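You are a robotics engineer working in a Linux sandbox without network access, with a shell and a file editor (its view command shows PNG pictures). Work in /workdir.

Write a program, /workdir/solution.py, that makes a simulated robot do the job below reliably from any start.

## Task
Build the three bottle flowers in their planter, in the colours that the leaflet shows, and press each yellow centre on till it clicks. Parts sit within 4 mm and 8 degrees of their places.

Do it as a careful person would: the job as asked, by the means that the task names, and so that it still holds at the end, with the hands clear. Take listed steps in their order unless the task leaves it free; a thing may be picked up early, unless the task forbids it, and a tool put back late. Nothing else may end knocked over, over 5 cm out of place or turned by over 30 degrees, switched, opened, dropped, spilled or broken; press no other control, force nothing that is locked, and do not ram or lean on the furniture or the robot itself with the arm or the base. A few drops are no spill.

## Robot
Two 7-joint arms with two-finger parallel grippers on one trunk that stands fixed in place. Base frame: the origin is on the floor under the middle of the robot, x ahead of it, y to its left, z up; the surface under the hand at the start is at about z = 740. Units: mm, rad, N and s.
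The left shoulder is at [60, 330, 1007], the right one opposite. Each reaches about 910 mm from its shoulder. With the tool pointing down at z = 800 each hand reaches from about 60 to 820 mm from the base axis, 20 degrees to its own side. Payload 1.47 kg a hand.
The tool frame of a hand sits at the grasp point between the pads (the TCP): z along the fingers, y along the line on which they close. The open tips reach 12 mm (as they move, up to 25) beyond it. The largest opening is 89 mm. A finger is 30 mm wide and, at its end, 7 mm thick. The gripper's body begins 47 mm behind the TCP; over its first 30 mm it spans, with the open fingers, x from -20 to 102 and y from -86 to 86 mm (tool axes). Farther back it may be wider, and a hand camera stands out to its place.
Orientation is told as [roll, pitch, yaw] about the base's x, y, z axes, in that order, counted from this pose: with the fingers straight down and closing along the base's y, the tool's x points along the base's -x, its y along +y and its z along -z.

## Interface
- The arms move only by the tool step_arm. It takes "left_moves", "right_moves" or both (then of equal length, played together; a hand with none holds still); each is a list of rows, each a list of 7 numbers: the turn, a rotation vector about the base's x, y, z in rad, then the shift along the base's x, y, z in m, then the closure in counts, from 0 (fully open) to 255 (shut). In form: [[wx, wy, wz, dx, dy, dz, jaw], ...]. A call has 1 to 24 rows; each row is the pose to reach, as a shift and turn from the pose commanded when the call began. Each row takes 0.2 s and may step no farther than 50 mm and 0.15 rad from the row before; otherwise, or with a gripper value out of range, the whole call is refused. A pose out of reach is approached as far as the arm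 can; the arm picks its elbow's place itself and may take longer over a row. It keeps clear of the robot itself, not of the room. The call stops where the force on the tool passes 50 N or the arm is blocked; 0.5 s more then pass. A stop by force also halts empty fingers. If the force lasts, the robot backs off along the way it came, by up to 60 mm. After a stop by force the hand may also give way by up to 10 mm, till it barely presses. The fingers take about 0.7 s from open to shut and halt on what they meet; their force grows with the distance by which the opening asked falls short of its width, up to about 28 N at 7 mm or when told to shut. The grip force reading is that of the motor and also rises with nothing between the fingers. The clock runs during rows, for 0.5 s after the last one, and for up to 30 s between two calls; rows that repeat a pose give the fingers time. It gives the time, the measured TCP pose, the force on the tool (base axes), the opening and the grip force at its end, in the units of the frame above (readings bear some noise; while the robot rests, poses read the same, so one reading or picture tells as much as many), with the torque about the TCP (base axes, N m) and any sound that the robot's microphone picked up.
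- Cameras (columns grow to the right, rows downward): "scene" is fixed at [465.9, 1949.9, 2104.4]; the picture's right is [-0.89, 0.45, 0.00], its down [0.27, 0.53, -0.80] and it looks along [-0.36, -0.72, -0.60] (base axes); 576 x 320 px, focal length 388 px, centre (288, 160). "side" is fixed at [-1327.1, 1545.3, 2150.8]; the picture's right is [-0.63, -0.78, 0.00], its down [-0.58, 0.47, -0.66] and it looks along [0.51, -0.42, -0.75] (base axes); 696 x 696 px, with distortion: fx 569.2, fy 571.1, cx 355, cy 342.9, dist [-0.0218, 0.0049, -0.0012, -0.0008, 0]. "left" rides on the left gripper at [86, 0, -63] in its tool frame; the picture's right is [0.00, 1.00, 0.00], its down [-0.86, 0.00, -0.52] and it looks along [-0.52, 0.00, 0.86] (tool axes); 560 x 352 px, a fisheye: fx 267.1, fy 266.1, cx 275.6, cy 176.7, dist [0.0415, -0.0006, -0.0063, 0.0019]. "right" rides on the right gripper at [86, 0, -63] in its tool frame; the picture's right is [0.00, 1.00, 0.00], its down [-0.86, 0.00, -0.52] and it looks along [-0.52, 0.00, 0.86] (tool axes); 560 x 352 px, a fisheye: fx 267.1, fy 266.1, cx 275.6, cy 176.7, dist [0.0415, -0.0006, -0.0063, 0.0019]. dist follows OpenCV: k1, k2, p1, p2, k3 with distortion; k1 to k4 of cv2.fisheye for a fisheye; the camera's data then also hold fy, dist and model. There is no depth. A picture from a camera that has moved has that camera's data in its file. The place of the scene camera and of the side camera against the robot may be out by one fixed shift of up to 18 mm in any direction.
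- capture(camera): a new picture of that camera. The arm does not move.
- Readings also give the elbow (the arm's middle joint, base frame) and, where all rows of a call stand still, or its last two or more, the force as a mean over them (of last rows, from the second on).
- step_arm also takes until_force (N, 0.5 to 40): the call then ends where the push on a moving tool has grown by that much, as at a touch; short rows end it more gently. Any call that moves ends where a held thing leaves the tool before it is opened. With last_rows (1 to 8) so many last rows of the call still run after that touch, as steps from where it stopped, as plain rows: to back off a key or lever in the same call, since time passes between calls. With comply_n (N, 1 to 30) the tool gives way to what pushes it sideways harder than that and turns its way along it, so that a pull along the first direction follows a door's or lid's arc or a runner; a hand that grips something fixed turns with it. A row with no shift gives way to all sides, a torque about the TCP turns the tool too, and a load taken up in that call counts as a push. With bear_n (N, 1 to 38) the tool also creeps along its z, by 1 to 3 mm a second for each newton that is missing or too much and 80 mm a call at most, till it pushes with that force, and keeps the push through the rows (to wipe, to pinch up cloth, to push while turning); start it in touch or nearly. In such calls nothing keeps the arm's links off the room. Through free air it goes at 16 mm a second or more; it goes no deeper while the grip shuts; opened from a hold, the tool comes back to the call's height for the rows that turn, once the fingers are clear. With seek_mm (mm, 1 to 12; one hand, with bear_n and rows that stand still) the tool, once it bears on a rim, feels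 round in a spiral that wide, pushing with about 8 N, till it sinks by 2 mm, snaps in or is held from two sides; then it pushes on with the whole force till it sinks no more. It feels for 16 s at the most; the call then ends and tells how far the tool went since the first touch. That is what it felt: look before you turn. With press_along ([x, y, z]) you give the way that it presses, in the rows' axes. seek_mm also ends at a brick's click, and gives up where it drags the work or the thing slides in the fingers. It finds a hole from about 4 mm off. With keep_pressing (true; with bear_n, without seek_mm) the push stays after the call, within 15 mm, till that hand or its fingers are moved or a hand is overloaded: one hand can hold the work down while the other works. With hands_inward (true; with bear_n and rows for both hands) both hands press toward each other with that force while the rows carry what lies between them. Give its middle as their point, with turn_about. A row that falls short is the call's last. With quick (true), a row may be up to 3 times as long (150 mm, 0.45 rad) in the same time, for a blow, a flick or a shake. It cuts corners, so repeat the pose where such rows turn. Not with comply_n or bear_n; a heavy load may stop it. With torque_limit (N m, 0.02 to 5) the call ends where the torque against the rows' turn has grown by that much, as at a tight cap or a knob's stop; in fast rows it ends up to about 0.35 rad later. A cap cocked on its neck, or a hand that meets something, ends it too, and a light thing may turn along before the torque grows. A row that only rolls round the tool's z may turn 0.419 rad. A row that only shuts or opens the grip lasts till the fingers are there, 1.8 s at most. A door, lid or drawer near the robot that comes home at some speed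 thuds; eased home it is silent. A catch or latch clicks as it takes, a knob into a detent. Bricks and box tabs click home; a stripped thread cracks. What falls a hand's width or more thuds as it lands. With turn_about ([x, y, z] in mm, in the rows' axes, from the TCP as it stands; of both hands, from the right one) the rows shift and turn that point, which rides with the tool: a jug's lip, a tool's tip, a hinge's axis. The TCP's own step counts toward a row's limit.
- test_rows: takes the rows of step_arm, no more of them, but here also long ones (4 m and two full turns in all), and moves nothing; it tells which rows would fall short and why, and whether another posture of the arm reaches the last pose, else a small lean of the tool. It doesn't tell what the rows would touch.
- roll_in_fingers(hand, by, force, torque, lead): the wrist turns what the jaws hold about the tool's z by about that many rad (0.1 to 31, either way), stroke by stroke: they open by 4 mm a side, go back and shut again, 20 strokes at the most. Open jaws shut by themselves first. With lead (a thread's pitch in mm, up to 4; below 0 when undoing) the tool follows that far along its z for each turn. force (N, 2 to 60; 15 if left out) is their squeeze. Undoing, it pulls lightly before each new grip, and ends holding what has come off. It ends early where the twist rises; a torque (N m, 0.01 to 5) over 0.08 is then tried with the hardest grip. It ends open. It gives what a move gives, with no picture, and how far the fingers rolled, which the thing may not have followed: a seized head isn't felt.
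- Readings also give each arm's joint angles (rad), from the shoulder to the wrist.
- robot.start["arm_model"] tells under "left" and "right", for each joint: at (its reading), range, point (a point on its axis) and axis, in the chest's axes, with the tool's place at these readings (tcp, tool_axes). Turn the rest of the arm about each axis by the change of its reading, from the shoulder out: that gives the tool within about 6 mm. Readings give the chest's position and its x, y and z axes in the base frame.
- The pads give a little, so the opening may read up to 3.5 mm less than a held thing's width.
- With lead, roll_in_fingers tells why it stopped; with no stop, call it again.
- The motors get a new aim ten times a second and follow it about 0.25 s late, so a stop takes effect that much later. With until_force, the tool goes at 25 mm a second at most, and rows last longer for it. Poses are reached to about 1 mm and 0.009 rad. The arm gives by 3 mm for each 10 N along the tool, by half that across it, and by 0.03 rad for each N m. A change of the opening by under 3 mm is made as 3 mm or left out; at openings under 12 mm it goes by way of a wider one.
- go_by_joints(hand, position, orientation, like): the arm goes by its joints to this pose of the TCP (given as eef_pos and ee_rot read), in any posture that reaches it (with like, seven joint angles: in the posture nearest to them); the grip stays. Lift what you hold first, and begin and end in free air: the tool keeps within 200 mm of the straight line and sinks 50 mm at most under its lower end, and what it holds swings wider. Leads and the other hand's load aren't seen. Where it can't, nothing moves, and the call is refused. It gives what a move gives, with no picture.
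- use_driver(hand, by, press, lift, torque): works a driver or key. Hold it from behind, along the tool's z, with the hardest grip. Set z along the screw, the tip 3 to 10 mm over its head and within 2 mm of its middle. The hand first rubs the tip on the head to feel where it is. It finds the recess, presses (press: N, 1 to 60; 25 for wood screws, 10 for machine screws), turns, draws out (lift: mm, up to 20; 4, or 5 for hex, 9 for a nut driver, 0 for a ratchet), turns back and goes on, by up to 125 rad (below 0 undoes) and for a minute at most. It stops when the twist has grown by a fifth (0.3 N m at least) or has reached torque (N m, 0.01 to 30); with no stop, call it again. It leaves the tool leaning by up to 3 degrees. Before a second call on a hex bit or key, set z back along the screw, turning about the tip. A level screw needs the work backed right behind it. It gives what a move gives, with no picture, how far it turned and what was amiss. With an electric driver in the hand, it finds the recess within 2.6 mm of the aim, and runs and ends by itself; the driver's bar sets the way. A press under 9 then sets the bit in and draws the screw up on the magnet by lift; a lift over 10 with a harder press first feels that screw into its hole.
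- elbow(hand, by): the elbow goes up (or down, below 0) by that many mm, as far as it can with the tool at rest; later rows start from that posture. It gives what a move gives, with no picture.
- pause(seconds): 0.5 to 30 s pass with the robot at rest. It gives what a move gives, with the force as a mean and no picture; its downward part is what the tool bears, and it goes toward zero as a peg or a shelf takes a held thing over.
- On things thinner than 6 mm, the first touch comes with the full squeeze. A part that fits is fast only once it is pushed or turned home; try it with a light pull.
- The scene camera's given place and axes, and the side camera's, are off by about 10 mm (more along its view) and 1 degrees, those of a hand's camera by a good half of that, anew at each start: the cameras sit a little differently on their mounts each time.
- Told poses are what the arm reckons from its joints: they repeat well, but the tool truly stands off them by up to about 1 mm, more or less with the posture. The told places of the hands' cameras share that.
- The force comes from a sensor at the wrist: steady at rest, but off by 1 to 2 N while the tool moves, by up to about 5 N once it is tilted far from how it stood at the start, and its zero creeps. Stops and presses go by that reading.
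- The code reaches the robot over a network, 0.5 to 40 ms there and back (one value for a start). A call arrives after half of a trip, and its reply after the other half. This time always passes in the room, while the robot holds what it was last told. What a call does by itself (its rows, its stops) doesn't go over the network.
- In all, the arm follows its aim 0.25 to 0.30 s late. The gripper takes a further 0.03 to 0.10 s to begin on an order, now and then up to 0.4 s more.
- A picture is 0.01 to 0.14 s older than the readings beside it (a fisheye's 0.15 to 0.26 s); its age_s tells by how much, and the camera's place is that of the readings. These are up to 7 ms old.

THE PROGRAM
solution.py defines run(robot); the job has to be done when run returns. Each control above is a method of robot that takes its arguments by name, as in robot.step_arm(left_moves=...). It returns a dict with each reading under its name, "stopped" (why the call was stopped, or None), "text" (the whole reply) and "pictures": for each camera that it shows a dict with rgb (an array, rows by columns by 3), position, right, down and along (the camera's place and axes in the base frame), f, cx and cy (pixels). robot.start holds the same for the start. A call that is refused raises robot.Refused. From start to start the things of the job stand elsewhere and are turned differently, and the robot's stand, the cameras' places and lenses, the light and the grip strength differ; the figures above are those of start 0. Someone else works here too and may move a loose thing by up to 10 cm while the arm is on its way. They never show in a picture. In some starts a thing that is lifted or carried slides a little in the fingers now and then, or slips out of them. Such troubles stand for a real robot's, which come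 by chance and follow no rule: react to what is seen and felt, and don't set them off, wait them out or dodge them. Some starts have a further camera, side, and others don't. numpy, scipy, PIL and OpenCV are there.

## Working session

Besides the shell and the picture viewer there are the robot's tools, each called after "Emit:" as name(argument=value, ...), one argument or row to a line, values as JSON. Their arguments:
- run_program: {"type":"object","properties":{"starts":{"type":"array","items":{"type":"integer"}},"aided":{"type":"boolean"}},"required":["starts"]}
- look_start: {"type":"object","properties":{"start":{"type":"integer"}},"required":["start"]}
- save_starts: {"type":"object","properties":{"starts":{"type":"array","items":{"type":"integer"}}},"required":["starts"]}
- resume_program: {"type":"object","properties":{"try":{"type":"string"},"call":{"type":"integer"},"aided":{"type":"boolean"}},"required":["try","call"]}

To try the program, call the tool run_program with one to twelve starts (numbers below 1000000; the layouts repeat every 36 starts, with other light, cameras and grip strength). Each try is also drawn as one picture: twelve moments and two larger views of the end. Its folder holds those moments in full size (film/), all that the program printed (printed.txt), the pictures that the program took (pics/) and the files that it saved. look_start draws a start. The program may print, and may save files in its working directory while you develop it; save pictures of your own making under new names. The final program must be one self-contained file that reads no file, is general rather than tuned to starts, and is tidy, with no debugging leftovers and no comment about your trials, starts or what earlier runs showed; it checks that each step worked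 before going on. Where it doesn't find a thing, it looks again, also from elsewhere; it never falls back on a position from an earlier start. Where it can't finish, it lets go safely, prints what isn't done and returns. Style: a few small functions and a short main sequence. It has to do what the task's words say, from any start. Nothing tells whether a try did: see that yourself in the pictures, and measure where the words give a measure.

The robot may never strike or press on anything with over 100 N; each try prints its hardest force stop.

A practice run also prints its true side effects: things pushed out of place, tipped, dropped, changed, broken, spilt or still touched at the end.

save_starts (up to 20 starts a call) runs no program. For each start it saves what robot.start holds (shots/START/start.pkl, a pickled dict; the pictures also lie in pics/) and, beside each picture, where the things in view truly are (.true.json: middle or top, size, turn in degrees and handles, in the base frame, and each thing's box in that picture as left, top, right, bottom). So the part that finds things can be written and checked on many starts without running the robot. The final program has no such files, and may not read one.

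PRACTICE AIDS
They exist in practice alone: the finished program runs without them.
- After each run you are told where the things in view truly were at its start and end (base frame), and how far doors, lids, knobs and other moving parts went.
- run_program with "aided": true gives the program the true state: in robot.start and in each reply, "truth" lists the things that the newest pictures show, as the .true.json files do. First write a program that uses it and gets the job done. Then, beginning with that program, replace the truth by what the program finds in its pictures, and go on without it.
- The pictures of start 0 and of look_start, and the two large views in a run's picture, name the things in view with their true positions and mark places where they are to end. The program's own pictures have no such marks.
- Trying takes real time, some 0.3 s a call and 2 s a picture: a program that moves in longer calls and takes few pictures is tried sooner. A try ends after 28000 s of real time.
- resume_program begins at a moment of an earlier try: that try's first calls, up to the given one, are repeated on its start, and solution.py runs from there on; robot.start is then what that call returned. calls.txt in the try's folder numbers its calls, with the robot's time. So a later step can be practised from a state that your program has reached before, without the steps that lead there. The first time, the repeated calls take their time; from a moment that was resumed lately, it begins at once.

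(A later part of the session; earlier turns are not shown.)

```bash
cd /workdir; cat src/65_table.py src/70_work.py src/90_main.py
```

```text
# ---------------------------------------------------------------- the work table

HEADINGS = np.arange(60) * np.pi / 30
LEANS = {-0.55: 4, -0.35: 3, -0.2: 2, 0: 0.5, 0.15: 0.15, 0.3: 0, 0.45: 0, 0.6: 0.15, 0.75: 0.6, 0.9: 3}  # and costs
LOW_LEANS = np.arange(-0.45, 1, 0.15)  # as far as the hand can lean with its fingertips on the table


@lru_cache
def all_grips(kind):
    """The ways to hold a standing part, in its frame, by lean and heading."""
    return shifted([[grip_pose(kind.width, heading, lean) for heading in HEADINGS] for lean in LEANS], UP * kind.grip)


def grip_prices(kind):
    on_corner = 0.5 + 0.5 * np.cos(8 * HEADINGS)  # the sleeve has eight faces and rolls if gripped between them
    return np.array([*LEANS.values()])[:, None] + on_corner * (kind is SLEEVE_KIND)


def cheapest(poses, costs):
    return poses[np.unravel_index(costs.argmin(), costs.shape)]


def sections(part):
    """The outlines on which the fingers can close when a part has fallen."""
    heights = {STEM_KIND: (110, 95, 130, 80, 145, 50, 20), SLEEVE_KIND: (58, 68, 50)}.get(part.kind)
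    return [apply(part.pose, points) for points in
            ([disc(part.kind.width / 2, height, corners=60) for height in heights] if heights else [part.corners])]


def contacts(points, axis, heading):
    """How much askew level fingers meet an outline round this axis, and the middle between where they meet it."""
    across = turn(UP * heading)[:, 1]
    near, far = (points[side > side.max() - 0.3].mean(0) for side in (points @ across, -points @ across))
    return max(np.linalg.norm(np.cross(unit(far - near), across)), abs(axis @ across)), (near + far) / 2


def yaws_of(kind):
    """The turns against the planter in which a part looks as in the leaflet."""
    return kind.yaw + np.arange(0, 2 * np.pi - 0.01, kind.period or HEADINGS[1])


class Table:
    """What is known of the planter, the fixtures and the parts."""

    def __init__(self, planter, leaflet, wood, parts):
        self.planter, self.leaflet, self.wood, self.parts = planter, leaflet, wood, parts
        self.boards = np.zeros(wood.shape, np.uint8)
        stems = np.array([part.pose[:3, 3] for part in parts if part.kind is STEM_KIND])
        line = np.linalg.svd(stems - stems.mean(0))[2][0]
        fixtures = [apply(upright(stems.mean(0), np.arctan2(line[1], line[0])), RACK_BAR)]
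        fixtures += [SLEEVE_PEG + part.pose[:3, 3] for part in parts if part.kind is SLEEVE_KIND]
        for contour in cv2.findContours(np.uint8(wood > 0.6), cv2.RETR_EXTERNAL, cv2.CHAIN_APPROX_SIMPLE)[0]:
            if cv2.contourArea(contour) * CELL ** 2 > 150 ** 2:
                middle, _, angle = outline = cv2.minAreaRect(contour)
                cv2.fillConvexPoly(self.boards, np.int32(np.round(cv2.boxPoints(outline))), 1)
                board = upright([*GRID[0, 0] + np.flip(middle) * CELL, TABLE], wrap(-np.radians(angle), np.pi / 2))
                if np.linalg.norm(board[:3, 3] - stems.mean(0)) > 250:
                    fixtures += [apply(board, peg) for peg in RING_PEGS]
        self.ground = paint(np.float32(TABLE + 9 * self.boards), fixtures + [apply(leaflet, slab) for slab in EASEL])
        wall = max(planter[1, 3] - PLANTER_TO_WALL, stems[:, 1].mean() - RACK_TO_WALL, GRID[0, 0, 1])
        self.ground[GRID[..., 1] <= wall] = np.float32(2000)
        self.between = cv2.fillConvexPoly(0 * self.boards, cv2.convexHull(cv2.findNonZero(self.boards)), 1)

    def pieces(self, without=()):
        return [piece for part in self.parts if part.pose is not None and part not in without
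                for piece in pieces_of(part.shape, part.pose)]

    def heights(self, without=(), extra=()):
        return paint(self.ground.copy(), [*pieces_of(PLANTER, self.planter), *self.pieces(without), *extra])

    def room(self, without=(), extra=()):
        return Room(self.heights(without, extra))

    def loose(self):
        return self.flower(None)

    def flower(self, pot):
        return [part for part in self.parts if part.pot == pot]

    def on_pot(self, pot, height, yaw=0.0):
        return self.planter @ upright((POTS[pot][0], 0, POTS[pot][1] + height), yaw)

    def built(self, last):
        """The pieces of all three flowers as they will stand once this kind of part is on them."""
        return [piece for kind in KINDS[:KINDS.index(last) + 1] for pot in range(3)
                for piece in pieces_of(kind.shape(""), self.on_pot(pot, kind.seat, kind.yaw))]

    def move_planter(self, pose):
        for part in self.parts:
            if part.pot is not None:
                part.pose = pose @ inverse(self.planter) @ part.pose
        self.planter = pose

    def resting_place(self, hand, part, held, level, room):
        """The easiest tool pose that is `level` over a free place between or on the boards."""
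        heights, resting = self.heights(), level @ held
        flat = cv2.dilate(heights, None) == cv2.erode(heights, None)
        bare = self.between & flat & (heights == TABLE + 9 * self.boards)
        size = np.hypot(*apply(resting, part.corners)[:, :2].T).max()
        spare = cv2.distanceTransform(np.uint8(bare), cv2.DIST_L2, 5)[::10, ::10] * CELL - size
        spots, spare = np.dstack([GRID, heights])[::10, ::10][spare > 0], spare[spare > 0]
        places = np.array([[upright(spot, yaw) for yaw in HEADINGS[::5]] for spot in spots])
        prices = (2 * ramp(spare, 60, 0) ** 2 + np.linalg.norm(spots - self.planter[:3, 3], axis=1) / 1000)[:, None]
        costs = room.cost(hand.shoulder, shifted(places @ level, UP * 2), hand_points(part.kind.play), base=prices)
        if tilt_of(resting) > 0.9:
            costs += self.retaking_costs(hand, part, resting, places, room, BARRED * (costs >= BARRED)).clip(0, 20)
        return cheapest(places, costs) @ level

    def retaking_costs(self, hand, part, resting, places, room, base):
        """For each place where a part may be laid down, the cost of a grasp there that lets it be set upright."""
        laid = copy(part)
        laid.pose = moved(resting, UP * TABLE)
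        grasps, costs = self.fallen_grasps(laid)
        costs += self.onward_costs(hand, laid, grasps, None)
        costs += [abs(lean_in_hand(held)) for held in inverse(grasps) @ laid.pose]
        grasps, points = shifted(grasps, UP * (3 - TABLE)), hand_points(laid.play())
        return np.min([room.cost(hand.shoulder, places @ grasps[best], points, base=base + costs[best])
                       for best in np.argsort(costs)[:4]], 0)

    def best_drag(self, hand, part):
        """The cost, tool pose and shift with which shut fingertips on top of a part draw it into the open."""
        heights, room, skin = self.heights([part]), self.room([part]), apply(part.pose, part.skin)
        clutter = np.clip(heights - skin[:, 2].min(), 0, 60) + 15 * (1 - self.between)
        clutter = cv2.GaussianBlur(clutter, (0, 0), 25 / CELL)
        top = part.middle() + UP * (part.kind.width if part.tall else part.height) / 2
        tools = np.array([touching(tool_pose(top, heading, lean), top)
                          for heading in HEADINGS[::3] for lean in (0, 0.3, 0.6)])
        ways = []
        for shift in np.vstack([disc(length, 0, corners=12) for length in (45, 90)]):
            steps = shift * np.linspace(0, 1, 7)[:, None]
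            caught = np.clip(heights[cells(skin + steps[:, None])] - skin[:, 2] - 3, 0, 10).mean(1)
            costs = np.max([room.cost(hand.shoulder, shifted(tools, step + UP * 2), hand_points(0))
                            for step in steps[::2]], 0)
            cost = costs.min() + 20 * (caught.max() - caught[0]) + clutter[cells(skin + shift)].mean()
            ways.append((cost, tools[costs.argmin()], shift))
        return min(ways, key=lambda way: way[0])

    def fallen_grasps(self, part):
        """Tool poses from above in which the fingers close squarely on a fallen part, with their costs."""
        grasps, costs, axis = [], [], part.pose[:3, 2]
        for points in sections(part):
            ways = [(*contacts(points, axis, heading), heading) for heading in HEADINGS + np.arctan2(axis[1], axis[0])]
            for skew, point, heading in sorted(ways, key=lambda way: way[0])[:2 if part.tall else 24]:
                point[2] = np.clip(self.ground[cells(point)] + 1, point[2] - 8, point[2] - 1.5)
                grasps += [moved(grip_pose(part.width(), heading, lean), point) for lean in LOW_LEANS]
                costs += [min((skew / 0.08) ** 2, 20)] * len(LOW_LEANS)
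        return np.array(grasps), np.array(costs)

    def picks(self, hand, part, room):
        """Tool poses to grip a part with where it is, each a little higher if it lacks room, and their costs."""
        if part.fallen():
            grasps, base = self.fallen_grasps(part)
        else:
            grasps, base = part.pose @ all_grips(part.kind), grip_prices(part.kind)
        for miss in part.misses:
            base = base + 3 * ramp(turned(grasps, miss), 1.0, 0.3)
        costs = np.full(base.shape, BARRED)
        for lift, price in ((0, 0), (3, 1), (3, 4), (3, 12)):
            grasps = shifted(grasps, UP * lift * (costs >= BARRED)[..., None])
            lifted = shifted(grasps, way_out(grasps) * part.kind.draw)
            costs = np.minimum(costs, room.cost(hand.shoulder, grasps, hand_points(part.play()), lifted,
                                                base + price + BARRED * (costs < BARRED)))
        return grasps, costs

    def best_grasp(self, hand, part, pot, stay=0.0):
        """The cost and pose of the grasp that is easiest here and afterwards; `stay` is the price of turning."""
        grasps, costs = self.picks(hand, part, self.room([part]))
        costs += self.onward_costs(hand, part, grasps, pot) + stay * turned(grasps, hand.pose)
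        return costs.min(), cheapest(grasps, costs)

    def best_regrasp(self, hand, part, pot, seat):
        """The cost and pose of the easiest grasp with which a part on its flower is brought to its seat."""
        grips = all_grips(part.kind)
        costs = grip_prices(part.kind) + 0.1 * turned(part.pose @ grips, hand.pose)
        costs += sum(self.place_costs(hand, part, pot, pose @ grips) for pose in (part.pose, seat))
        return costs.min(), part.pose @ cheapest(grips, costs)

    def place_costs(self, hand, part, pot, poses):
        lifted = shifted(poses, UP * (part.kind.mouth - part.kind.seat + 12))
        return self.room(self.flower(pot) + [part]).cost(hand.shoulder, poses, hand_points(part.kind.play), lifted)

    def onward_costs(self, hand, part, grasps, pot):
        """For each grasp, the cost of going on to this pot, or with no pot, of setting the part down upright."""
        kind = part.kind
        if not part.fallen():
            costs = 0 * grasps[..., 0, 0] if pot is None else \
                self.place_costs(hand, part, pot, self.on_pot(pot, kind.seat, kind.yaw) @ all_grips(kind))
            ways = len(yaws_of(kind))
            return np.tile(costs.reshape(len(LEANS), ways, -1).min(1), ways)
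        if kind is STEM_KIND and pot is not None:
            seats = np.array([self.on_pot(pot, kind.seat, yaw) for yaw in HEADINGS[::2]])
            return self.place_costs(hand, part, pot, seats[:, None] @ inverse(part.pose) @ grasps).min(0)
        if kind is STEM_KIND or pot is not None:
            return np.full(len(grasps), 0 if pot is None else BARRED)
        return np.array([4 * setting_down(part, inverse(grasp) @ part.pose, part.play())[1] for grasp in grasps])
# ---------------------------------------------------------------- the work

# Places to look from, for the left hand: x, y and lean. The second set is for a second look.
LOOKOUTS = (((500, 420, 0.4), (690, 400, 0.7), (640, 60, 0.75)), ((720, 500, 0.6), (600, 280, 0.55), (420, 0, 0.3)))
# Where to try round a mouth, the likeliest first; x runs along the hand's heading, where a held part is least sure.
PROBES = sorted((np.array([1.5 * x + 0.75 * (y % 2), 1.3 * y, 0]) for x in range(-6, 7) for y in range(-4, 5)),
                key=lambda offset: np.hypot(offset[0] / 1.5, offset[1]))


class Stuck(Exception):
    """The job cannot be carried on."""


class Setback(Exception):
    """A step did not work and has to be begun again."""


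def home_of(hand):
    return tool_pose((380, 480 * hand.sign, 1100), 0.3 * hand.sign, 0.1)


def look_round(hand, places):
    """Pictures from high above this hand's half of the table."""
    pictures = []
    for x, y, lean in places:
        hand.go(tool_pose((x, y * hand.sign, 1080), 0, lean))
        pictures.append(hand.capture())
    return pictures


def survey(hands):
    """Calibrates both cameras and finds everything. Returns the table and the colours of each kind, pot by pot."""
    for hand in hands:
        hand.go(moved(hand.pose, UP * (1100 - hand.pose[2, 3])))
        hand.swing(home_of(hand))
    views = []
    for places in LOOKOUTS:
        for hand in hands:
            hand.open(FULL_OPENING)
            pictures = look_round(hand, places)
            if places is LOOKOUTS[0]:
                pictures += hand.calibrate(np.array([600, 150 * hand.sign, 1140]))
            views += [hand.view(picture, hand.opening) for picture in pictures]
            hand.go(home_of(hand))
        planter, planter_share = find_planter(views)
        leaflet, leaflet_share = find_leaflet(views, planter)
        beside = [view.without(pieces_of(LEAFLET, leaflet)) for view in views]
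        parts = find_kit(beside)
        missing = [part.name for part in parts if part.pose is None]
        missing += [name for name, share in (("planter", planter_share), ("leaflet", leaflet_share)) if share < 0.3]
        if not missing:
            colours = {kind: read_leaflet(views, leaflet, kind) if kind.name in PRINTED_RINGS else kind.colours
                       for kind in KINDS}
            return Table(planter, leaflet, plan_map(beside, "wood", TABLE + 9), parts), colours
    raise Stuck("not found: " + ", ".join(missing))


class Builder:
    def __init__(self, hands, table, colours):
        self.hands, self.hand, self.table, self.colours = hands, hands[0], table, colours
        self.struck = set()  # the pots near which something has fallen
        self.part = None  # what the hand holds, with:
        self.held = self.origin = self.width = self.play = None  # its pose in the tool and before, and two openings

    # ---- moving about

    def use(self, hand):
        if hand is not self.hand:
            self.travel(home_of(self.hand))
        self.hand = hand

    def best_hand(self, plan):
        """The hand whose plan costs least, and that plan, which begins with its cost."""
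        plans = [(hand, plan(hand)) for hand in self.hands]
        return min(plans, key=lambda pair: pair[1][0] + 0.15 * (pair[0] is not self.hand))

    def points(self):
        points = hand_points(round(self.hand.opening))
        return points if self.part is None else np.vstack([points, apply(self.held, self.part.skin)])
< truncated lines 275-431 >
        part.misses.append(grasp)
        hand.slide(out * (top + 30))
        raise Setback(f"the fingers missed the {part.name}")

    def let_go(self, way):
        part, self.part = self.part, None
        part.pose = self.hand.pose @ self.held
        self.hand.open(self.play)
        above = self.table.room().levels[2][cells(self.hand.pose[:3, 3])] - apply(part.pose, UP * part.kind.grip)[2]
        self.hand.slide(way * np.clip(above + 30, 40, 100), 12)

    def foot(self):
        return (self.hand.pose @ self.held)[:3, 3]

    # ---- putting on

    def find_mouth(self, pot, views):
        """Where the foot of the held part has to enter and where it has to end, or None if that doesn't show."""
        table, kind = self.table, self.part.kind
        if kind in (STEM_KIND, SLEEVE_KIND):
            planter, share = fit(views, PLANTER, table.planter, (4, 4, 1.5, 0, 0, 0.03))
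            if share < 0.45:
                return None
            table.move_planter(planter)
        if kind is STEM_KIND:
            pot_pose, share = fit(views, POT_TOP, table.on_pot(pot, 0), (1.5, 1.5, 0.5, 0, 0, 0), (3, 2))
            return pot_pose[:3, 3], pot_pose[:3, 3] + UP * kind.seat
        stem, share = fit(views, STEM_TIP, table.on_pot(pot, STEM_KIND.seat), (4, 4, 1.5, 0, 0, 0), (14, 8, 4, 2.5, 2))
        mouth = stem[:3, 3] + UP * (kind.mouth - STEM_KIND.seat)
        end = table.on_pot(pot, 0)[:3, 3] if kind is SLEEVE_KIND else mouth + UP * (kind.seat - kind.mouth)
        return (mouth, end) if share > 0.3 else None

    def over(self, point, yaw):
        """The tool's pose with the held part upright and its foot at this point."""
        return upright(point, yaw_of(self.table.planter) + yaw) @ inverse(self.held)

    def mouth_views(self, pot, yaw):
        """Two views of a pot or its stem; where they can, with the hand turned as it will be when putting on."""
        if not -0.4 < lean_in_hand(self.held) < 0.85:
            return self.look_about(self.table.on_pot(pot, self.part.kind.mouth)[:3, 3], 210, 3, [])
        hover, views = self.over(self.table.on_pot(pot, self.part.kind.mouth + 14)[:3, 3], yaw), []
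        for pose, lift in ((hover, 15), (moved(hover, turn(UP * heading_of(hover)) @ (-5, -50, 0)), 0)):
            view = self.look_beside(pose, lift)
            self.measure_grip(view)
            views.append(view.without(pieces_of(self.part.shape, self.hand.pose @ self.held)))
        return views

    def bring(self, pot):
        """Carries the held part to its pot. Returns its turn, the mouth and the end of its way in."""
        hand, table, kind = self.hand, self.table, self.part.kind
        for _ in range(2):
            yaws = yaws_of(kind)
            poses = np.array([self.over(table.on_pot(pot, kind.seat)[:3, 3], yaw) for yaw in yaws])
            costs = table.place_costs(hand, self.part, pot, poses) + 0.05 * turned(poses, hand.pose)
            if costs.min() >= BARRED:
                raise Setback(f"no room to put the {self.part.name} on")
            yaw = yaws[costs.argmin()]
            way = self.find_mouth(pot, self.mouth_views(pot, yaw))
            if way:
                return yaw, *way
            self.find_planter_again()
        raise Setback("the pot does not show")

    def thread(self, yaw, mouth, end, tries, slack):
        """Starts the held part into its hole or onto its stem, trying round the mouth if it stands on the rim."""
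        hand, depth, rim = self.hand, min(14, (mouth - end)[2] - 4), mouth[2] + 2
        self.travel(self.over(mouth + UP * 12, yaw), 4)
        for attempt, offset in enumerate(PROBES[:tries]):
            if attempt % 9 == 0:
                self.measure_grip(hand.look(), wary=attempt == 0)
            aim = mouth + turn(UP * heading_of(hand.pose)) @ offset
            hand.go(self.over(np.append(aim[:2], rim + 3), yaw))
            for force in (4, 6):
                hand.feel(aim - UP * depth - self.foot(), force, 0.9)
                if self.foot()[2] < mouth[2] - depth + slack or not self.holding():
                    return True
                if self.foot()[2] > mouth[2] - 2.5:
                    break
            rim = max(mouth[2], self.foot()[2])
            hand.slide(UP * (rim + (12 if attempt % 9 == 8 else 4) - self.foot()[2]))
        return False

    def lower(self, end):
        """Slides the threaded part down till it sits, and lets it go."""
        while self.holding() and self.foot()[2] > end[2] + 12:
            way = end - self.foot()
            if not self.hand.feel(way * min(90, -way[2] - 8) / -way[2], 6):
                break
        for force in (3, 6, 9):
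            if self.holding() and self.foot()[2] > end[2] + 2.5:
                self.hand.feel(end - UP * 4 - self.foot(), force, 1.2)
        self.let_go(way_out(self.hand.pose))

    def press(self, room):
        """Pushes down, harder step by step, and sinks by `room` at most. Returns whether it clicked, and the force."""
        hand, floor, pushed = self.hand, self.hand.pose[2, 3] - room, 0
        down = -UP - 0.2 * turn(UP * hand.bearing(hand.pose))[:, 0]  # under load the arm gives outward
        for step in (8, 4, *[2.5] * 12):
            clicked, pushed = "snap" in hand.slide(down * step, 2)["text"], pushed + step
            if clicked or hand.force[2] > 32 or hand.pose[2, 3] < floor:
                break
        force, sunk = hand.force[2], floor + room - hand.pose[2, 3]
        return "snap" in hand.slide(-down * pushed - UP * sunk, 4)["text"] or clicked, force

    def press_with_fingertips(self, centre):
        hand = self.hand
        hand.open(0)
        above = touching(hand.pose, apply(centre.pose, UP * (centre.height + 4)))
        clicked = hand.go(above) and self.press(16)[0]
        hand.go(moved(above, UP * 25))
        return clicked

    def press_on(self, seat):
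        """Presses the threaded centre home while it is held, and if it slides in the grip, with the fingertips."""
        hand, centre = self.hand, self.part
        clicked, force = self.press(self.foot()[2] - seat[2, 3] + 7) if self.holding() else (False, 0)
        if not clicked and force < 5 and self.holding():
            hand.slide(UP * 40)
            raise Setback("the centre has missed the stem")
        self.let_go(way_out(hand.pose))
        self.sits(centre, seat)
        for _ in range(2):
            if not clicked:
                clicked = self.press_with_fingertips(centre)
                self.sits(centre, seat)
        return clicked

    def sits(self, part, seat):
        """Tells whether a part that was let go on its flower is at its seat; in doubt it looks from other sides."""
        rolls = sorted(0.35 * np.arange(-6, 7), key=abs)[:int(part.kind.period / 0.34) or 1]
        starts = [moved(seat, UP * lift) @ upright((0, 0, 0), roll)
                  for roll in rolls for lift in (0, 8, 20, part.pose[2, 3] - seat[2, 3])]
        views, seen, slack = [], False, 5 if part.kind is CENTRE_KIND else 3.5
        for _ in range(3):
            views.append(self.look_at(part.middle(), 180, views) if views else self.hand.look())
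            pose, share = settle(views[-2:], part.shape, starts, (2, 2, 3, 0.01, 0.01, 0.1), 0.7, (8, 4, 2.5, 2))
            if share > 0.35:
                part.pose, seen = pose, True
                twist = abs(wrap(yaw_of(pose) - yaw_of(seat), part.kind.period)) if part.kind.period else 0
                if pose[2, 3] < seat[2, 3] + slack and twist < 0.08:
                    return True
        if not seen:
            part.lose(seat)
            raise Setback(f"the {part.name} is not on its flower")
        return False

    def put_on(self, pot):
        hand, part = self.hand, self.part
        for tries, slack in ((18, 1.5), (54, 3.5)):
            yaw, mouth, end = self.bring(pot)
            if self.thread(yaw, mouth, end, tries, slack):
                break
        else:
            raise Setback(f"the {part.name} does not go on")
        seat = upright(end, yaw_of(self.table.planter) + yaw)
        if part.kind is CENTRE_KIND:
            part.sits, part.pot, part.pose = self.press_on(seat), pot, seat
        else:
            self.lower(end)
            self.adjust(part, pot, seat)

    def adjust(self, part, pot, seat):
        """Checks the topmost part of a flower, and sets it right if it stands too high or is turned."""
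        part.pot, part.sits = None, False
        for last in (False, False, True):
            part.sits = self.sits(part, seat)
            if part.sits or last:
                break
            twist = wrap(yaw_of(part.pose) - yaw_of(seat), part.kind.period or 2 * np.pi)
            part.pose = upright(np.append(seat[:2, 3], part.pose[2, 3]), yaw_of(seat) + twist)
            hand, (cost, grasp) = self.best_hand(lambda hand: self.table.best_regrasp(hand, part, pot, seat))
            if cost >= BARRED:
                break
            self.use(hand)
            self.grip(part, grasp)
            lifted = [upright(self.foot() + UP * 5, yaw_of(seat) + rest) for rest in np.linspace(twist, 0, 4)]
            hand.go(*(lifted @ inverse(self.held)))
            self.lower(seat[:3, 3])
        part.pot, part.pose = pot, seat

    # ---- the order of things

    def put_aside(self, room):
        """Sets the held part down, as upright as may be, where it will be easy to take again."""
        hand, part, held = self.hand, self.part, self.held
        level = setting_down(part, held, self.play)[0]
        if part.kind is STEM_KIND or part.tall and tilt_of(level @ held) > 0.08:
            level = moved(self.origin, UP * part.kind.width / 2 - part.middle(self.origin)) @ inverse(held)
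        racked = part.kind is STEM_KIND and tilt_of(self.origin) < 0.05
        goal = self.origin @ inverse(held) if racked else self.table.resting_place(hand, part, held, level, room)
        self.travel(moved(goal, UP * part.kind.draw))
        hand.feel(-UP * (part.kind.draw + 4), 3, 2)
        self.check_grip()
        tipping = tilt_of(goal @ held) > 0.08
        self.let_go(-hand.pose[:3, 2] if tipping else way_out(hand.pose))
        if tipping:
            part.lose(part.pose)

    def drag(self, part):
        """Draws a part that cannot be gripped where it lies into the open."""
        hand, (cost, tool, shift) = self.best_hand(lambda hand: self.table.best_drag(hand, part))
        if cost >= BARRED:
            raise Stuck(f"the {part.name} is out of reach")
        self.use(hand)
        hand.open(0)
        self.travel(moved(tool, UP * 20), 5)
        if not hand.feel(-UP * 30, 3, 1.5):
            hand.slide(-UP * 2)
            hand.feel(shift, 12)
        part.lose(moved(part.pose, shift))
        hand.slide(UP * 50)

    def rearrange(self, part, room):
        """Makes a part easier to put on: takes it up and sets it down elsewhere, or failing that, drags it."""
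        hand, (cost, _) = self.best_hand(lambda hand: self.table.best_grasp(hand, part, None))
        if cost < BARRED:
            self.use(hand)
            self.fetch(part, None)
            self.put_aside(room)
        elif part.studied:
            self.drag(part)
        else:
            part.lose(part.pose)

    def make_way(self, part):
        """Moves a part out now if the flowers would leave too little room to reach it later."""
        table, flowers = self.table, self.table.built(part.kind)
        rooms = table.room([part]), table.room([other for other in table.parts if other is part or other.tall], flowers)
        now, later = (min(table.picks(hand, part, room)[1].min() for hand in self.hands) for room in rooms)
        if later > max(2.5, now + 1) and now < BARRED:
            self.rearrange(part, table.room(extra=flowers))

    def choose(self, kind):
        """The cost, part, pot and hand to go on with: the hardest pair of the easiest pairing."""
        def way(part, pot):
            hand, (cost, _) = self.best_hand(lambda hand: table.best_grasp(hand, part, pot))
            return cost, part, pot, hand

        table = self.table
        parts = [part for part in table.loose() if part.kind is kind]
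        pots = [pot for pot in range(3) if all(part.kind is not kind for part in table.flower(pot))]
        ways = {(part, pot): way(part, pot) for part in parts for pot in pots if part.colour == self.colours[kind][pot]}
        pairings = [[ways[pair] for pair in zip(parts, order)] for order in permutations(pots)
                    if all(pair in ways for pair in zip(parts, order))]
        pairing = min(pairings, key=lambda pairs: sum(min(way[0], 20) for way in pairs))
        return max(pairing, key=lambda way: way[0] if way[0] < BARRED else -way[0])

    def add_next(self):
        cost, part, pot, hand = self.choose(self.table.loose()[0].kind)
        if cost >= BARRED:
            self.rearrange(part, self.table.room([part]))
            raise Setback(f"the {part.name} had to be set right first")
        self.use(hand)
        self.fetch(part, pot)
        self.put_on(pot)

    def recover(self):
        """Frees the hand, finds what has moved, and checks the flowers that a falling part may have struck."""
        if self.part is not None:
            self.put_aside(self.table.room())
        for part in self.table.parts:
            if part.pose is None:
                self.search(part)
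        while self.struck:
            pot = self.struck.pop()
            for top in self.table.flower(pot)[-1:]:
                if top.kind.period:
                    self.adjust(top, pot, top.pose)

    def persist(self, step, *subjects):
        """Does a step, and does it again after a setback."""
        for _ in range(15):
            try:
                self.recover()
                return step(*subjects)
            except Setback as setback:
                print("Going on after a setback:", setback)
        raise Stuck("too many setbacks")

    def withdraw(self):
        """Sets down what is held, if anything, and takes the hand clear."""
        for _ in range(3):
            with suppress(Setback, self.hand.robot.Refused):
                if self.part is not None:
                    self.put_aside(self.table.room())
                return self.travel(home_of(self.hand))
def run(robot):
    hands = [Hand(robot, "left"), Hand(robot, "right")]
    try:
        builder = Builder(hands, *survey(hands))
    except Stuck as trouble:
        print("Nothing was built;", trouble)
        return
    parts = builder.table.parts
    try:
        for part in parts:
            if not part.tall:
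                builder.persist(builder.make_way, part)
        while builder.table.loose():
            builder.persist(builder.add_next)
    except (Stuck, robot.Refused) as trouble:
        print("Stopped:", trouble)
    builder.withdraw()
    undone = [part.name for part in parts if not part.sits]
    print("Not in place: " + ", ".join(undone) if undone else "All three flowers are built.")
```

```bash
cd /workdir; sed -n 72,245p src/70_work.py
```

```text
    def best_hand(self, plan):
        """The hand whose plan costs least, and that plan, which begins with its cost."""
        plans = [(hand, plan(hand)) for hand in self.hands]
        return min(plans, key=lambda pair: pair[1][0] + 0.15 * (pair[0] is not self.hand))

    def points(self):
        points = hand_points(round(self.hand.opening))
        return points if self.part is None else np.vstack([points, apply(self.held, self.part.skin)])

    def travel(self, goal, gap=20):
        """Takes the hand, with what it holds, over everything to a pose."""
        hand, room = self.hand, self.table.room()
        for attempt in range(3):
            far = not hand.near(goal, 120)
            goals, easy = room.route(hand, goal, self.points(), gap)
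            arrived = (easy or attempt or not far) and hand.go(*goals)
            self.check_grip()
            if arrived:
                return
            high = [within_reach(hand.shoulder, moved(end, UP * (1200 - end[2, 3])), 60) for end in (hand.pose, goal)]
            hand.go(moved(hand.pose, UP * 30), high[0])
            if not hand.swing(high[1]) and hand.pose[2, 3] > 1100:
                hand.swing(moved(home_of(hand), UP * 100))
        raise Setback("the arm did not get there")

    def easiest(self, poses, prices):
        poses = np.array([within_reach(self.hand.shoulder, pose) for pose in poses])
        return poses[np.argmin(self.table.room().cost(self.hand.shoulder, poses, self.points()) + prices)]

    def look_beside(self, pose, lift):
        """A view of what lies under the fingers at this pose, from a little above and to the side."""
        ahead = turn(UP * heading_of(pose))
        poses = [moved(pose, ahead @ (x, y, lift + z)) for z in (0, 40, 90)
                 for x, y in ((-40, 40), (-40, -40), (-60, 0), (0, 50), (0, -50))]
        self.travel(self.easiest(poses, 0.02 * np.arange(len(poses))))
        return self.hand.look()

    def look_at(self, point, distance, earlier=()):
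        """A clear view of a point from about this distance, and from another side than the earlier views."""
        hand = self.hand
        tools = [tool_pose((0, 0, 0), hand.bearing(frame(point)) + heading, lean)
                 for heading in np.linspace(-1.2, 1.2, 7) for lean in (0.1, 0.35, 0.6, 0.85)]
        poses = np.array([moved(tool, point - apply(tool @ hand.camera, unit(np.array([aside, -0.15, 1])) * back))
                          for tool in tools for aside in (-0.4, 0, 0.4) for back in distance * np.array([1, 1.3, 1.7])])
        eyes = (poses @ hand.camera)[:, :3, 3]
        prices = 2 * np.linalg.norm(eyes - point, axis=1) / distance + 3 * self.table.room().hides(point, eyes)
        prices += 0.1 * turned(poses, hand.pose) + BARRED * (strain(hand.shoulder, poses) >= BARRED)
        for view in earlier:
            prices += 3 * ramp(np.linalg.norm(unit(eyes - point) - unit(view.pose[:3, 3] - point), axis=1), 0.7, 0.2)
        self.travel(self.easiest(poses, prices))
        return hand.look()

    def look_about(self, point, distance, count, without):
        views = []
        for _ in range(count):
            view = self.look_at(point, distance, views)
            held = [] if self.part is None else pieces_of(self.part.shape, self.hand.pose @ self.held)
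            views.append(view.without(pieces_of(LEAFLET, self.table.leaflet) + held + without))
        return views

    # ---- finding

    def inspect(self, part, grasp):
        """Takes a close look at a standing part that is about to be gripped, and tells whether it is there."""
        hover = moved(grasp, way_out(grasp) * (part.height - part.kind.grip + 35))
        views = [self.look_beside(hover, 40)]
        self.travel(self.easiest([moved(hover, UP * z) for z in (0, 30, 60)], (0, 0.02, 0.04)), 10)
        views.append(self.hand.look())
        if part.tall:
            starts, tilt, enough = [part.pose @ upright((0, 0, 0), yaw) for yaw in (0, np.pi)], 0.03, 1
        else:
            starts, tilt, enough = [part.pose] + rest_poses(part, part.middle() - UP * part.height / 2), 0.2, 0.85
        pose, share = settle(views, part.shape, starts, (5, 5, 4, tilt, tilt, 0.15), enough, (14, 8, 4, 2.5, 2))
        if part.kind is CENTRE_KIND:  # its outline tells little of its tilt, so it is level unless it clearly is not
            level, level_share = fit(views, part.shape, frame(pose[:3, 3]), (5, 5, 4, 0, 0, 0))
            pose = level if tilt_of(pose) < 0.25 or level_share > share - 0.08 else pose
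        part.pose = pose if min(share, agreement(views[-1:], part.shape, pose)) > 0.3 else None
        return part.pose is not None

    def look_for(self, part, place=None):
        """Looks from afar at a place, or closely at the part, which may lie any way up. Tells whether it shows."""
        point, distance = (part.middle(), 160 + part.height / 3) if place is None else (place, 330)
        views = self.look_about(point, distance, 3, self.table.pieces([part]))
        part.pose = find_stray(views, part)
        if part.pose is not None and part.kind is CENTRE_KIND:
            part.pose = hole_side(views, part)
        return part.pose is not None

    def search(self, part):
        """Looks for a part that was moved or dropped: first where it was last, then all over the table."""
        first = np.append(part.last_seen[:2], TABLE)
        others = box((400, 720), (-520, -180, 180, 520), (TABLE,))
        for place in [first, *sorted(others, key=lambda place: np.linalg.norm(place - first))]:
            self.use(max(self.hands, key=lambda hand: hand.sign * place[1] + 200 * (hand is self.hand)))
            if self.look_for(part, place) and self.look_for(part):
                part.studied = True
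                return
        raise Stuck(f"the {part.name} is lost")

    def find_planter_again(self):
        planter, share = find_planter(self.look_about(self.table.planter[:3, 3] + UP * 40, 380, 3, []))
        if share > 0.3:
            self.table.move_planter(planter)

    # ---- holding

    def holding(self):
        return self.hand.opening > 0.65 * self.width

    def check_grip(self):
        if self.part is not None and not self.holding():
            part, self.part = self.part, None
            part.lose(self.hand.pose @ self.held)
            self.struck |= {pot for pot in range(3)
                            if np.linalg.norm(part.last_seen[:2] - self.table.on_pot(pot, 0)[:2, 3]) < 150}
            raise Setback(f"the {part.name} has slipped out of the fingers")

    def measure_grip(self, view, wary=True):
        """Finds how the part sits between the fingers. A big change, or if wary any, takes a clearly better fit."""
        view, shape, pads = view.in_frame(self.hand.pose), self.part.shape, frame(UP * 18)
        freedom, reaches = (2, 0.5, 2, 0.02, 0.01 if self.part.kind is CENTRE_KIND else 0.08, 0.05), (6, 4, 2.5, 2)
        if not wary:
            held, share = fit([view], shape, self.held, freedom, reaches)
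            self.held = held if share > 0.45 else self.held
        starts = [self.held] + [self.held @ upright((0, 0, 0), roll) for roll in (-0.35, 0.35) if self.part.kind.period]
        starts += [pads @ frame(rotation=turn([0, swing, 0])) @ inverse(pads) @ self.held for swing in (-0.2, 0.2)]
        starts += [moved(self.held, -self.hand.pose[2, :3] * sink) for sink in (5, 12)]
        enough, gain = (0.5, 0.15) if self.part.kind is STEM_KIND else (0.85, 0.08)
        held, share = settle([view], shape, starts, freedom, enough, reaches)
        before, after = (on_edges(view, pieces_of(shape, pose)) for pose in (self.held, held))
        if share > max(0.45, agreement([view], shape, self.held) + gain) and after > before + 0.12:
            self.held = held

    def fetch(self, part, pot):
        """Picks a part up with a grip that suits this pot, or with no pot, setting it down upright."""
        hand, pose = self.hand, part.pose
        cost, grasp = self.table.best_grasp(hand, part, pot, 0.03)
        hand.open(part.play())
        if not (self.look_for(part) if part.fallen() else self.inspect(part, grasp)):
            part.lose(pose)
            raise Setback(f"the {part.name} is not where it was")
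        cost, grasp = self.table.best_grasp(hand, part, pot, 0.3)
        if cost >= BARRED:
            raise Setback(f"no room to grip the {part.name}")
        self.grip(part, grasp)
        hand.feel(way_out(grasp) * part.kind.draw, 15)
        self.check_grip()
        self.measure_grip(hand.look(), wary=False)

    def grip(self, part, grasp):
        hand, out, width, self.play = self.hand, way_out(grasp), part.width(), part.play()
        top = apply(part.pose, part.corners)[:, 2].max() - apply(grasp, hand_points(width))[:, 2].min()
        if abs(hand.opening - self.play) > 3:
            hand.open(self.play)
        self.travel(moved(grasp, out * (top + 14)), 5)
        if not hand.feel((grasp - hand.pose)[:3, 3] - out * 3 * part.fallen(), 4, 3):
            hand.slide(out * (finger_advance(width) - finger_advance(self.play)))
        self.origin, self.held = part.pose, inverse(hand.pose) @ part.pose
        part.lose(part.pose)
        if hand.near(grasp, 6):
            hand.open(0)
            if abs(hand.opening - width) < max(4, width / 5):
                self.part, self.width = part, hand.opening
                return
            hand.open(max(self.play, hand.opening + 6))
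        part.misses.append(grasp)
        hand.slide(out * (top + 30))
        raise Setback(f"the fingers missed the {part.name}")

    def let_go(self, way):
        part, self.part = self.part, None
        part.pose = self.hand.pose @ self.held
        self.hand.open(self.play)
        above = self.table.room().levels[2][cells(self.hand.pose[:3, 3])] - apply(part.pose, UP * part.kind.grip)[2]
```

```bash
cd /workdir; cat plan_test.py fall_test.py exp/slip.py exp/debug.py
```

```text
exec(open('dev.py').read())
import time
class H(Hand):
    def __init__(s,side): s.side=side; s.sign=1 if side=='left' else -1; s.shoulder=np.array([60,330*s.sign,1007.]); s.pose=home_of(s); s.opening=27; s.camera=CAMERA
COL={k:k.colours for k in KINDS}
def world(s):
    planter,leaflet,wood,ps=pickle.load(open(f'v/t{s}.pkl','rb')); parts=[]
    for n,c,p in ps:
        q=Part([k for k in KINDS if k.name==n][0],c); q.pose=p; parts.append(q)
    return Builder([H('left'),H('right')],Table(planter,leaflet,wood,parts),COL)
def aside(B,part,hand,grasp,room):
    T=B.table; held=inverse(grasp)@part.pose; play=part.play(); origin=part.pose; part.pose=None
    spots,spare=T.free_spots(part.radius); level,c=setting_down(part,held,play)
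    poses=np.array([[upright(spot,yaw)@level for yaw in HEADINGS[::5]] for spot in spots])
    costs=room.cost(hand.shoulder,shifted(poses,UP*2),hand_points(play),base=(ramp(spare,50,0)+np.linalg.norm(spots-T.planter[:3,3],axis=1)/1000)[:,None])
    goal=poses[np.unravel_index(costs.argmin(),costs.shape)]; part.pose=origin
    return costs.min(),goal,held
if __name__=='__main__':
  for s in map(int,sys.argv[1:]):
    B=world(s); T=B.table; t0=time.time(); out=[]
    def rearrange(part,room): 
        h=min(B.hands,key=lambda h:T.best_grasp(h,part,None)[0]); c,g=T.best_grasp(h,part,None); c2,goal,held=aside(B,part,h,g,room); out.append(f'[way {part.name} {c:.1f} {c2:.1f} to {(goal@held)[:2,3].round()}]'); part.pose=goal@held
    B.rearrange=rearrange
    for p in T.parts:
        if not p.tall: B.make_way(p)
    for k in KINDS:
        for _ in POTS:
            c,part,pot,h=B.choose(k); out.append('%s%.1f'%(h.side[0],c)); B.hand=h; part.pot=pot; part.pose=T.on_pot(pot,k.seat,k.yaw)
    print(s,*out,'%.0fs'%(time.time()-t0),flush=True)
__name__='x'; exec(open('plan_test.py').read())
rng=np.random.default_rng(int(sys.argv[2])); K=KINDS[int(sys.argv[1])]; res=[]
def drop(T,part,start):
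    Hh=paint(T.ground.copy(),pieces_of(PLANTER,T.planter)+T.pieces([part]))
    while 1:
        t=rng.random()**2; xy=start[:2]*(1-t)+T.planter[:2,3]*t+rng.normal(0,50,2)
        way=turn(UP*rng.uniform(0,7))@(turn([np.pi/2,0,0]) if part.tall or (K is CENTRE_KIND and rng.random()<.5) else turn([np.pi-(.21 if K.period and rng.random()<.7 else 0),0,0]))
        pose=frame([*xy,0],way)@frame(-UP*part.height/2); c=apply(pose,np.vstack([part.corners,rod(3,0,1)+UP*part.height/2]+[disc(4,h) for h in np.arange(0,part.height,8)]))
        g=Hh[cells(c)]
        if g.max()<750 and g.max()==g.min() and 300<xy[0]<850: return moved(pose,UP*(g.max()-c[:,2].min()))
for s in (48,40,42,45,49,51,52,53,55,37,38,41,43,44,46):
  for rep in range(2):
    B=world(s); T=B.table; n=rng.integers(3)
    for k in KINDS[:KINDS.index(K)+1]:
        ps=[p for p in T.parts if p.kind is k]
        for pot,p in enumerate(ps):
            if k is K and pot==n: part=p; break
            p.pot=pot; p.pose=T.on_pot(pot,k.seat,k.yaw)
    part.pose=drop(T,part,part.pose[:3,3]); o=f'{s}:{part.middle()[:2].round().astype(int)}'
    if K is STEM_KIND:
        c,g,h,pot=min(((*T.best_grasp(h,part,pot),h,pot) for h in B.hands for pot in range(n,3)),key=lambda w:w[0]); o+=f' {h.side[0]}{c:.1f} lean{lean_in_hand(inverse(g)@part.pose):.2f}'
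        if c>8: o+=' pick %.1f yaw%.0f'%(min(T.best_grasp(h,part,None)[0] for h in B.hands),np.degrees(np.arctan2(*part.pose[1::-1,2])))
    else:
        c,g,h=min(((*T.best_grasp(h,part,None),h) for h in B.hands),key=lambda w:w[0]); c2,goal,held=aside(B,part,h,g,T.room([part]))
        o+=f' {h.side[0]}{c:.1f} down{c2:.1f} tilt{tilt_of(goal@held):.2f} drop{(apply(goal@held,part.corners)[:,2].min()-T.ground[cells(part.middle(goal@held))]):.0f}'
    res.append(o)
print(K.name,' | '.join(res))
# test: lets some parts fall while they are carried
PLAN = {}; RNG = []
_play = Hand.play
def play(h, rows, **o):
    r = _play(h, rows, **o)
    if BUILDERS and not RNG:
        T = BUILDERS[0].table; RNG.append(np.random.default_rng(int(abs(T.planter[0, 3] * 1000))))
        for k in RNG[0].permutation(5)[:3]:
            PLAN[[p for p in T.parts if p.kind is KINDS[k]][RNG[0].integers(3)]] = RNG[0].integers(1, 4)
    b = BUILDERS[0] if BUILDERS else None
    if b and b.part in PLAN and 'bring' in STACK:
        PLAN[b.part] -= 1
        if PLAN[b.part] <= 0:
            del PLAN[b.part]; log('DROP', b.part.name, pp(h.pose @ b.held)); print('DROP %.0f' % NOW[0], b.part.name, (h.pose @ b.held)[:3, 3].round())
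            h.open(h.opening + 8); h.open(0); r = dict(h.reply, stopped='slip')
    return r
Hand.play = play
import pickle, time, traceback
np.set_printoptions(precision=1, suppress=True, linewidth=200)
SHOTS, LOG, STACK, NOW, INSIDE, HANDS = [], [], [], [0.0], [], {}
def log(*a): LOG.append('%5.0f ' % NOW[0] + '. ' * len(STACK) + ' '.join(str(x) for x in a))
def pp(p): return '%s ax%s yaw %.0f' % (p[:3, 3], np.degrees(p[:2, 2]) if p[2, 2] > .7 else np.round(p[:3, 2], 2), np.degrees(yaw_of(p)))
BUILDERS = []; _init = Builder.__init__
def init(b, *a): _init(b, *a); BUILDERS.append(b)
Builder.__init__ = init
_capture = Hand.capture
def capture(h):
    pic = _capture(h); SHOTS.append(dict(name='/'.join(STACK), side=h.side, pic=pic, pose=h.pose.copy(), opening=h.opening, camera=h.camera, balance=h.balance, held=[(b.part.kind.name, b.part.colour, b.held) for b in BUILDERS if b.part])); log('pic', len(SHOTS) - 1); return pic
Hand.capture = capture
_read = Hand.read
def read(h, r):
    _read(h, r); HANDS[h.side] = h; NOW[0] = r['time_s']; heard = [l for l in r['text'].split('\n') if l.startswith('heard')]
    j = np.array(r[h.side + '_joint angles']); m = posture(h.shoulder, h.pose)
    log(h.side[0], h.pose[:3, 3], 'h%.0f l%.0f' % (np.degrees(heading_of(h.pose)), np.degrees(np.arccos(np.clip(-h.pose[2, 2], -1, 1)))), 'F', h.force, 'w', h.opening, 'elb%.0f j6 %.1f' % (np.linalg.norm(r[h.side + '_elbow'] - m[2]), j[5]), 'TOUCH' if 'changed by as much as was asked' in (r['stopped'] or '') else (r['stopped'] or '')[:150], *heard)
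    if heard and 'snap' not in str(heard): print('heard %.0f' % NOW[0], heard[0][7:30])
    return r
Hand.read = read
_fit = fit
def fit(views, shape, pose, freedom, reaches=(8, 5, 3, 2)):
    p, s = _fit(views, shape, pose, freedom, reaches)
    if STACK and STACK[-1] not in ('survey', 'search', 'find_planter_again') and not INSIDE: log('fit', list(shape), pp(p), 'd', (p - pose)[:3, 3], 'share %.2f' % s)
    return p, s
_settle = settle
def settle(views, shape, starts, *a):
    INSIDE.append(1); p, s = _settle(views, shape, starts, *a); INSIDE.pop(); log('settle', list(shape), pp(p), 'd', (p - starts[0])[:3, 3], 'share %.2f' % s); return p, s
def traced(f, name):
    def g(*a, **k):
        log(name, *[getattr(x, 'name', x) for x in a if isinstance(x, (Part, Kind, int))]); STACK.append(name)
        try: return f(*a, **k)
        except Setback as e: log('SETBACK', e); raise
        finally: STACK.pop()
    return g
for n in dir(Builder):
    if n in 'look_for drag rearrange inspect search fetch let_go bring find_planter_again thread lower press put_on put_aside make_way add_next adjust press_with_fingertips sits grip turn_over'.split(): setattr(Builder, n, traced(getattr(Builder, n), n))
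survey = traced(survey, 'survey')
_run = run
def run(robot):
    t0 = time.time()
    try: _run(robot)
    except Exception: traceback.print_exc(); raise
    finally:
        for s in SHOTS:
            if s['name'] == 'survey':
                s.update(camera=HANDS[s['side']].camera, balance=HANDS[s['side']].balance)
        pickle.dump(SHOTS, open('shots.pkl', 'wb')); open('log.txt', 'w').write('\n'.join(LOG) + '\n'); print('real %.0f cpu %.0f pics %d' % (time.time() - t0, time.process_time(), len(SHOTS)))
```

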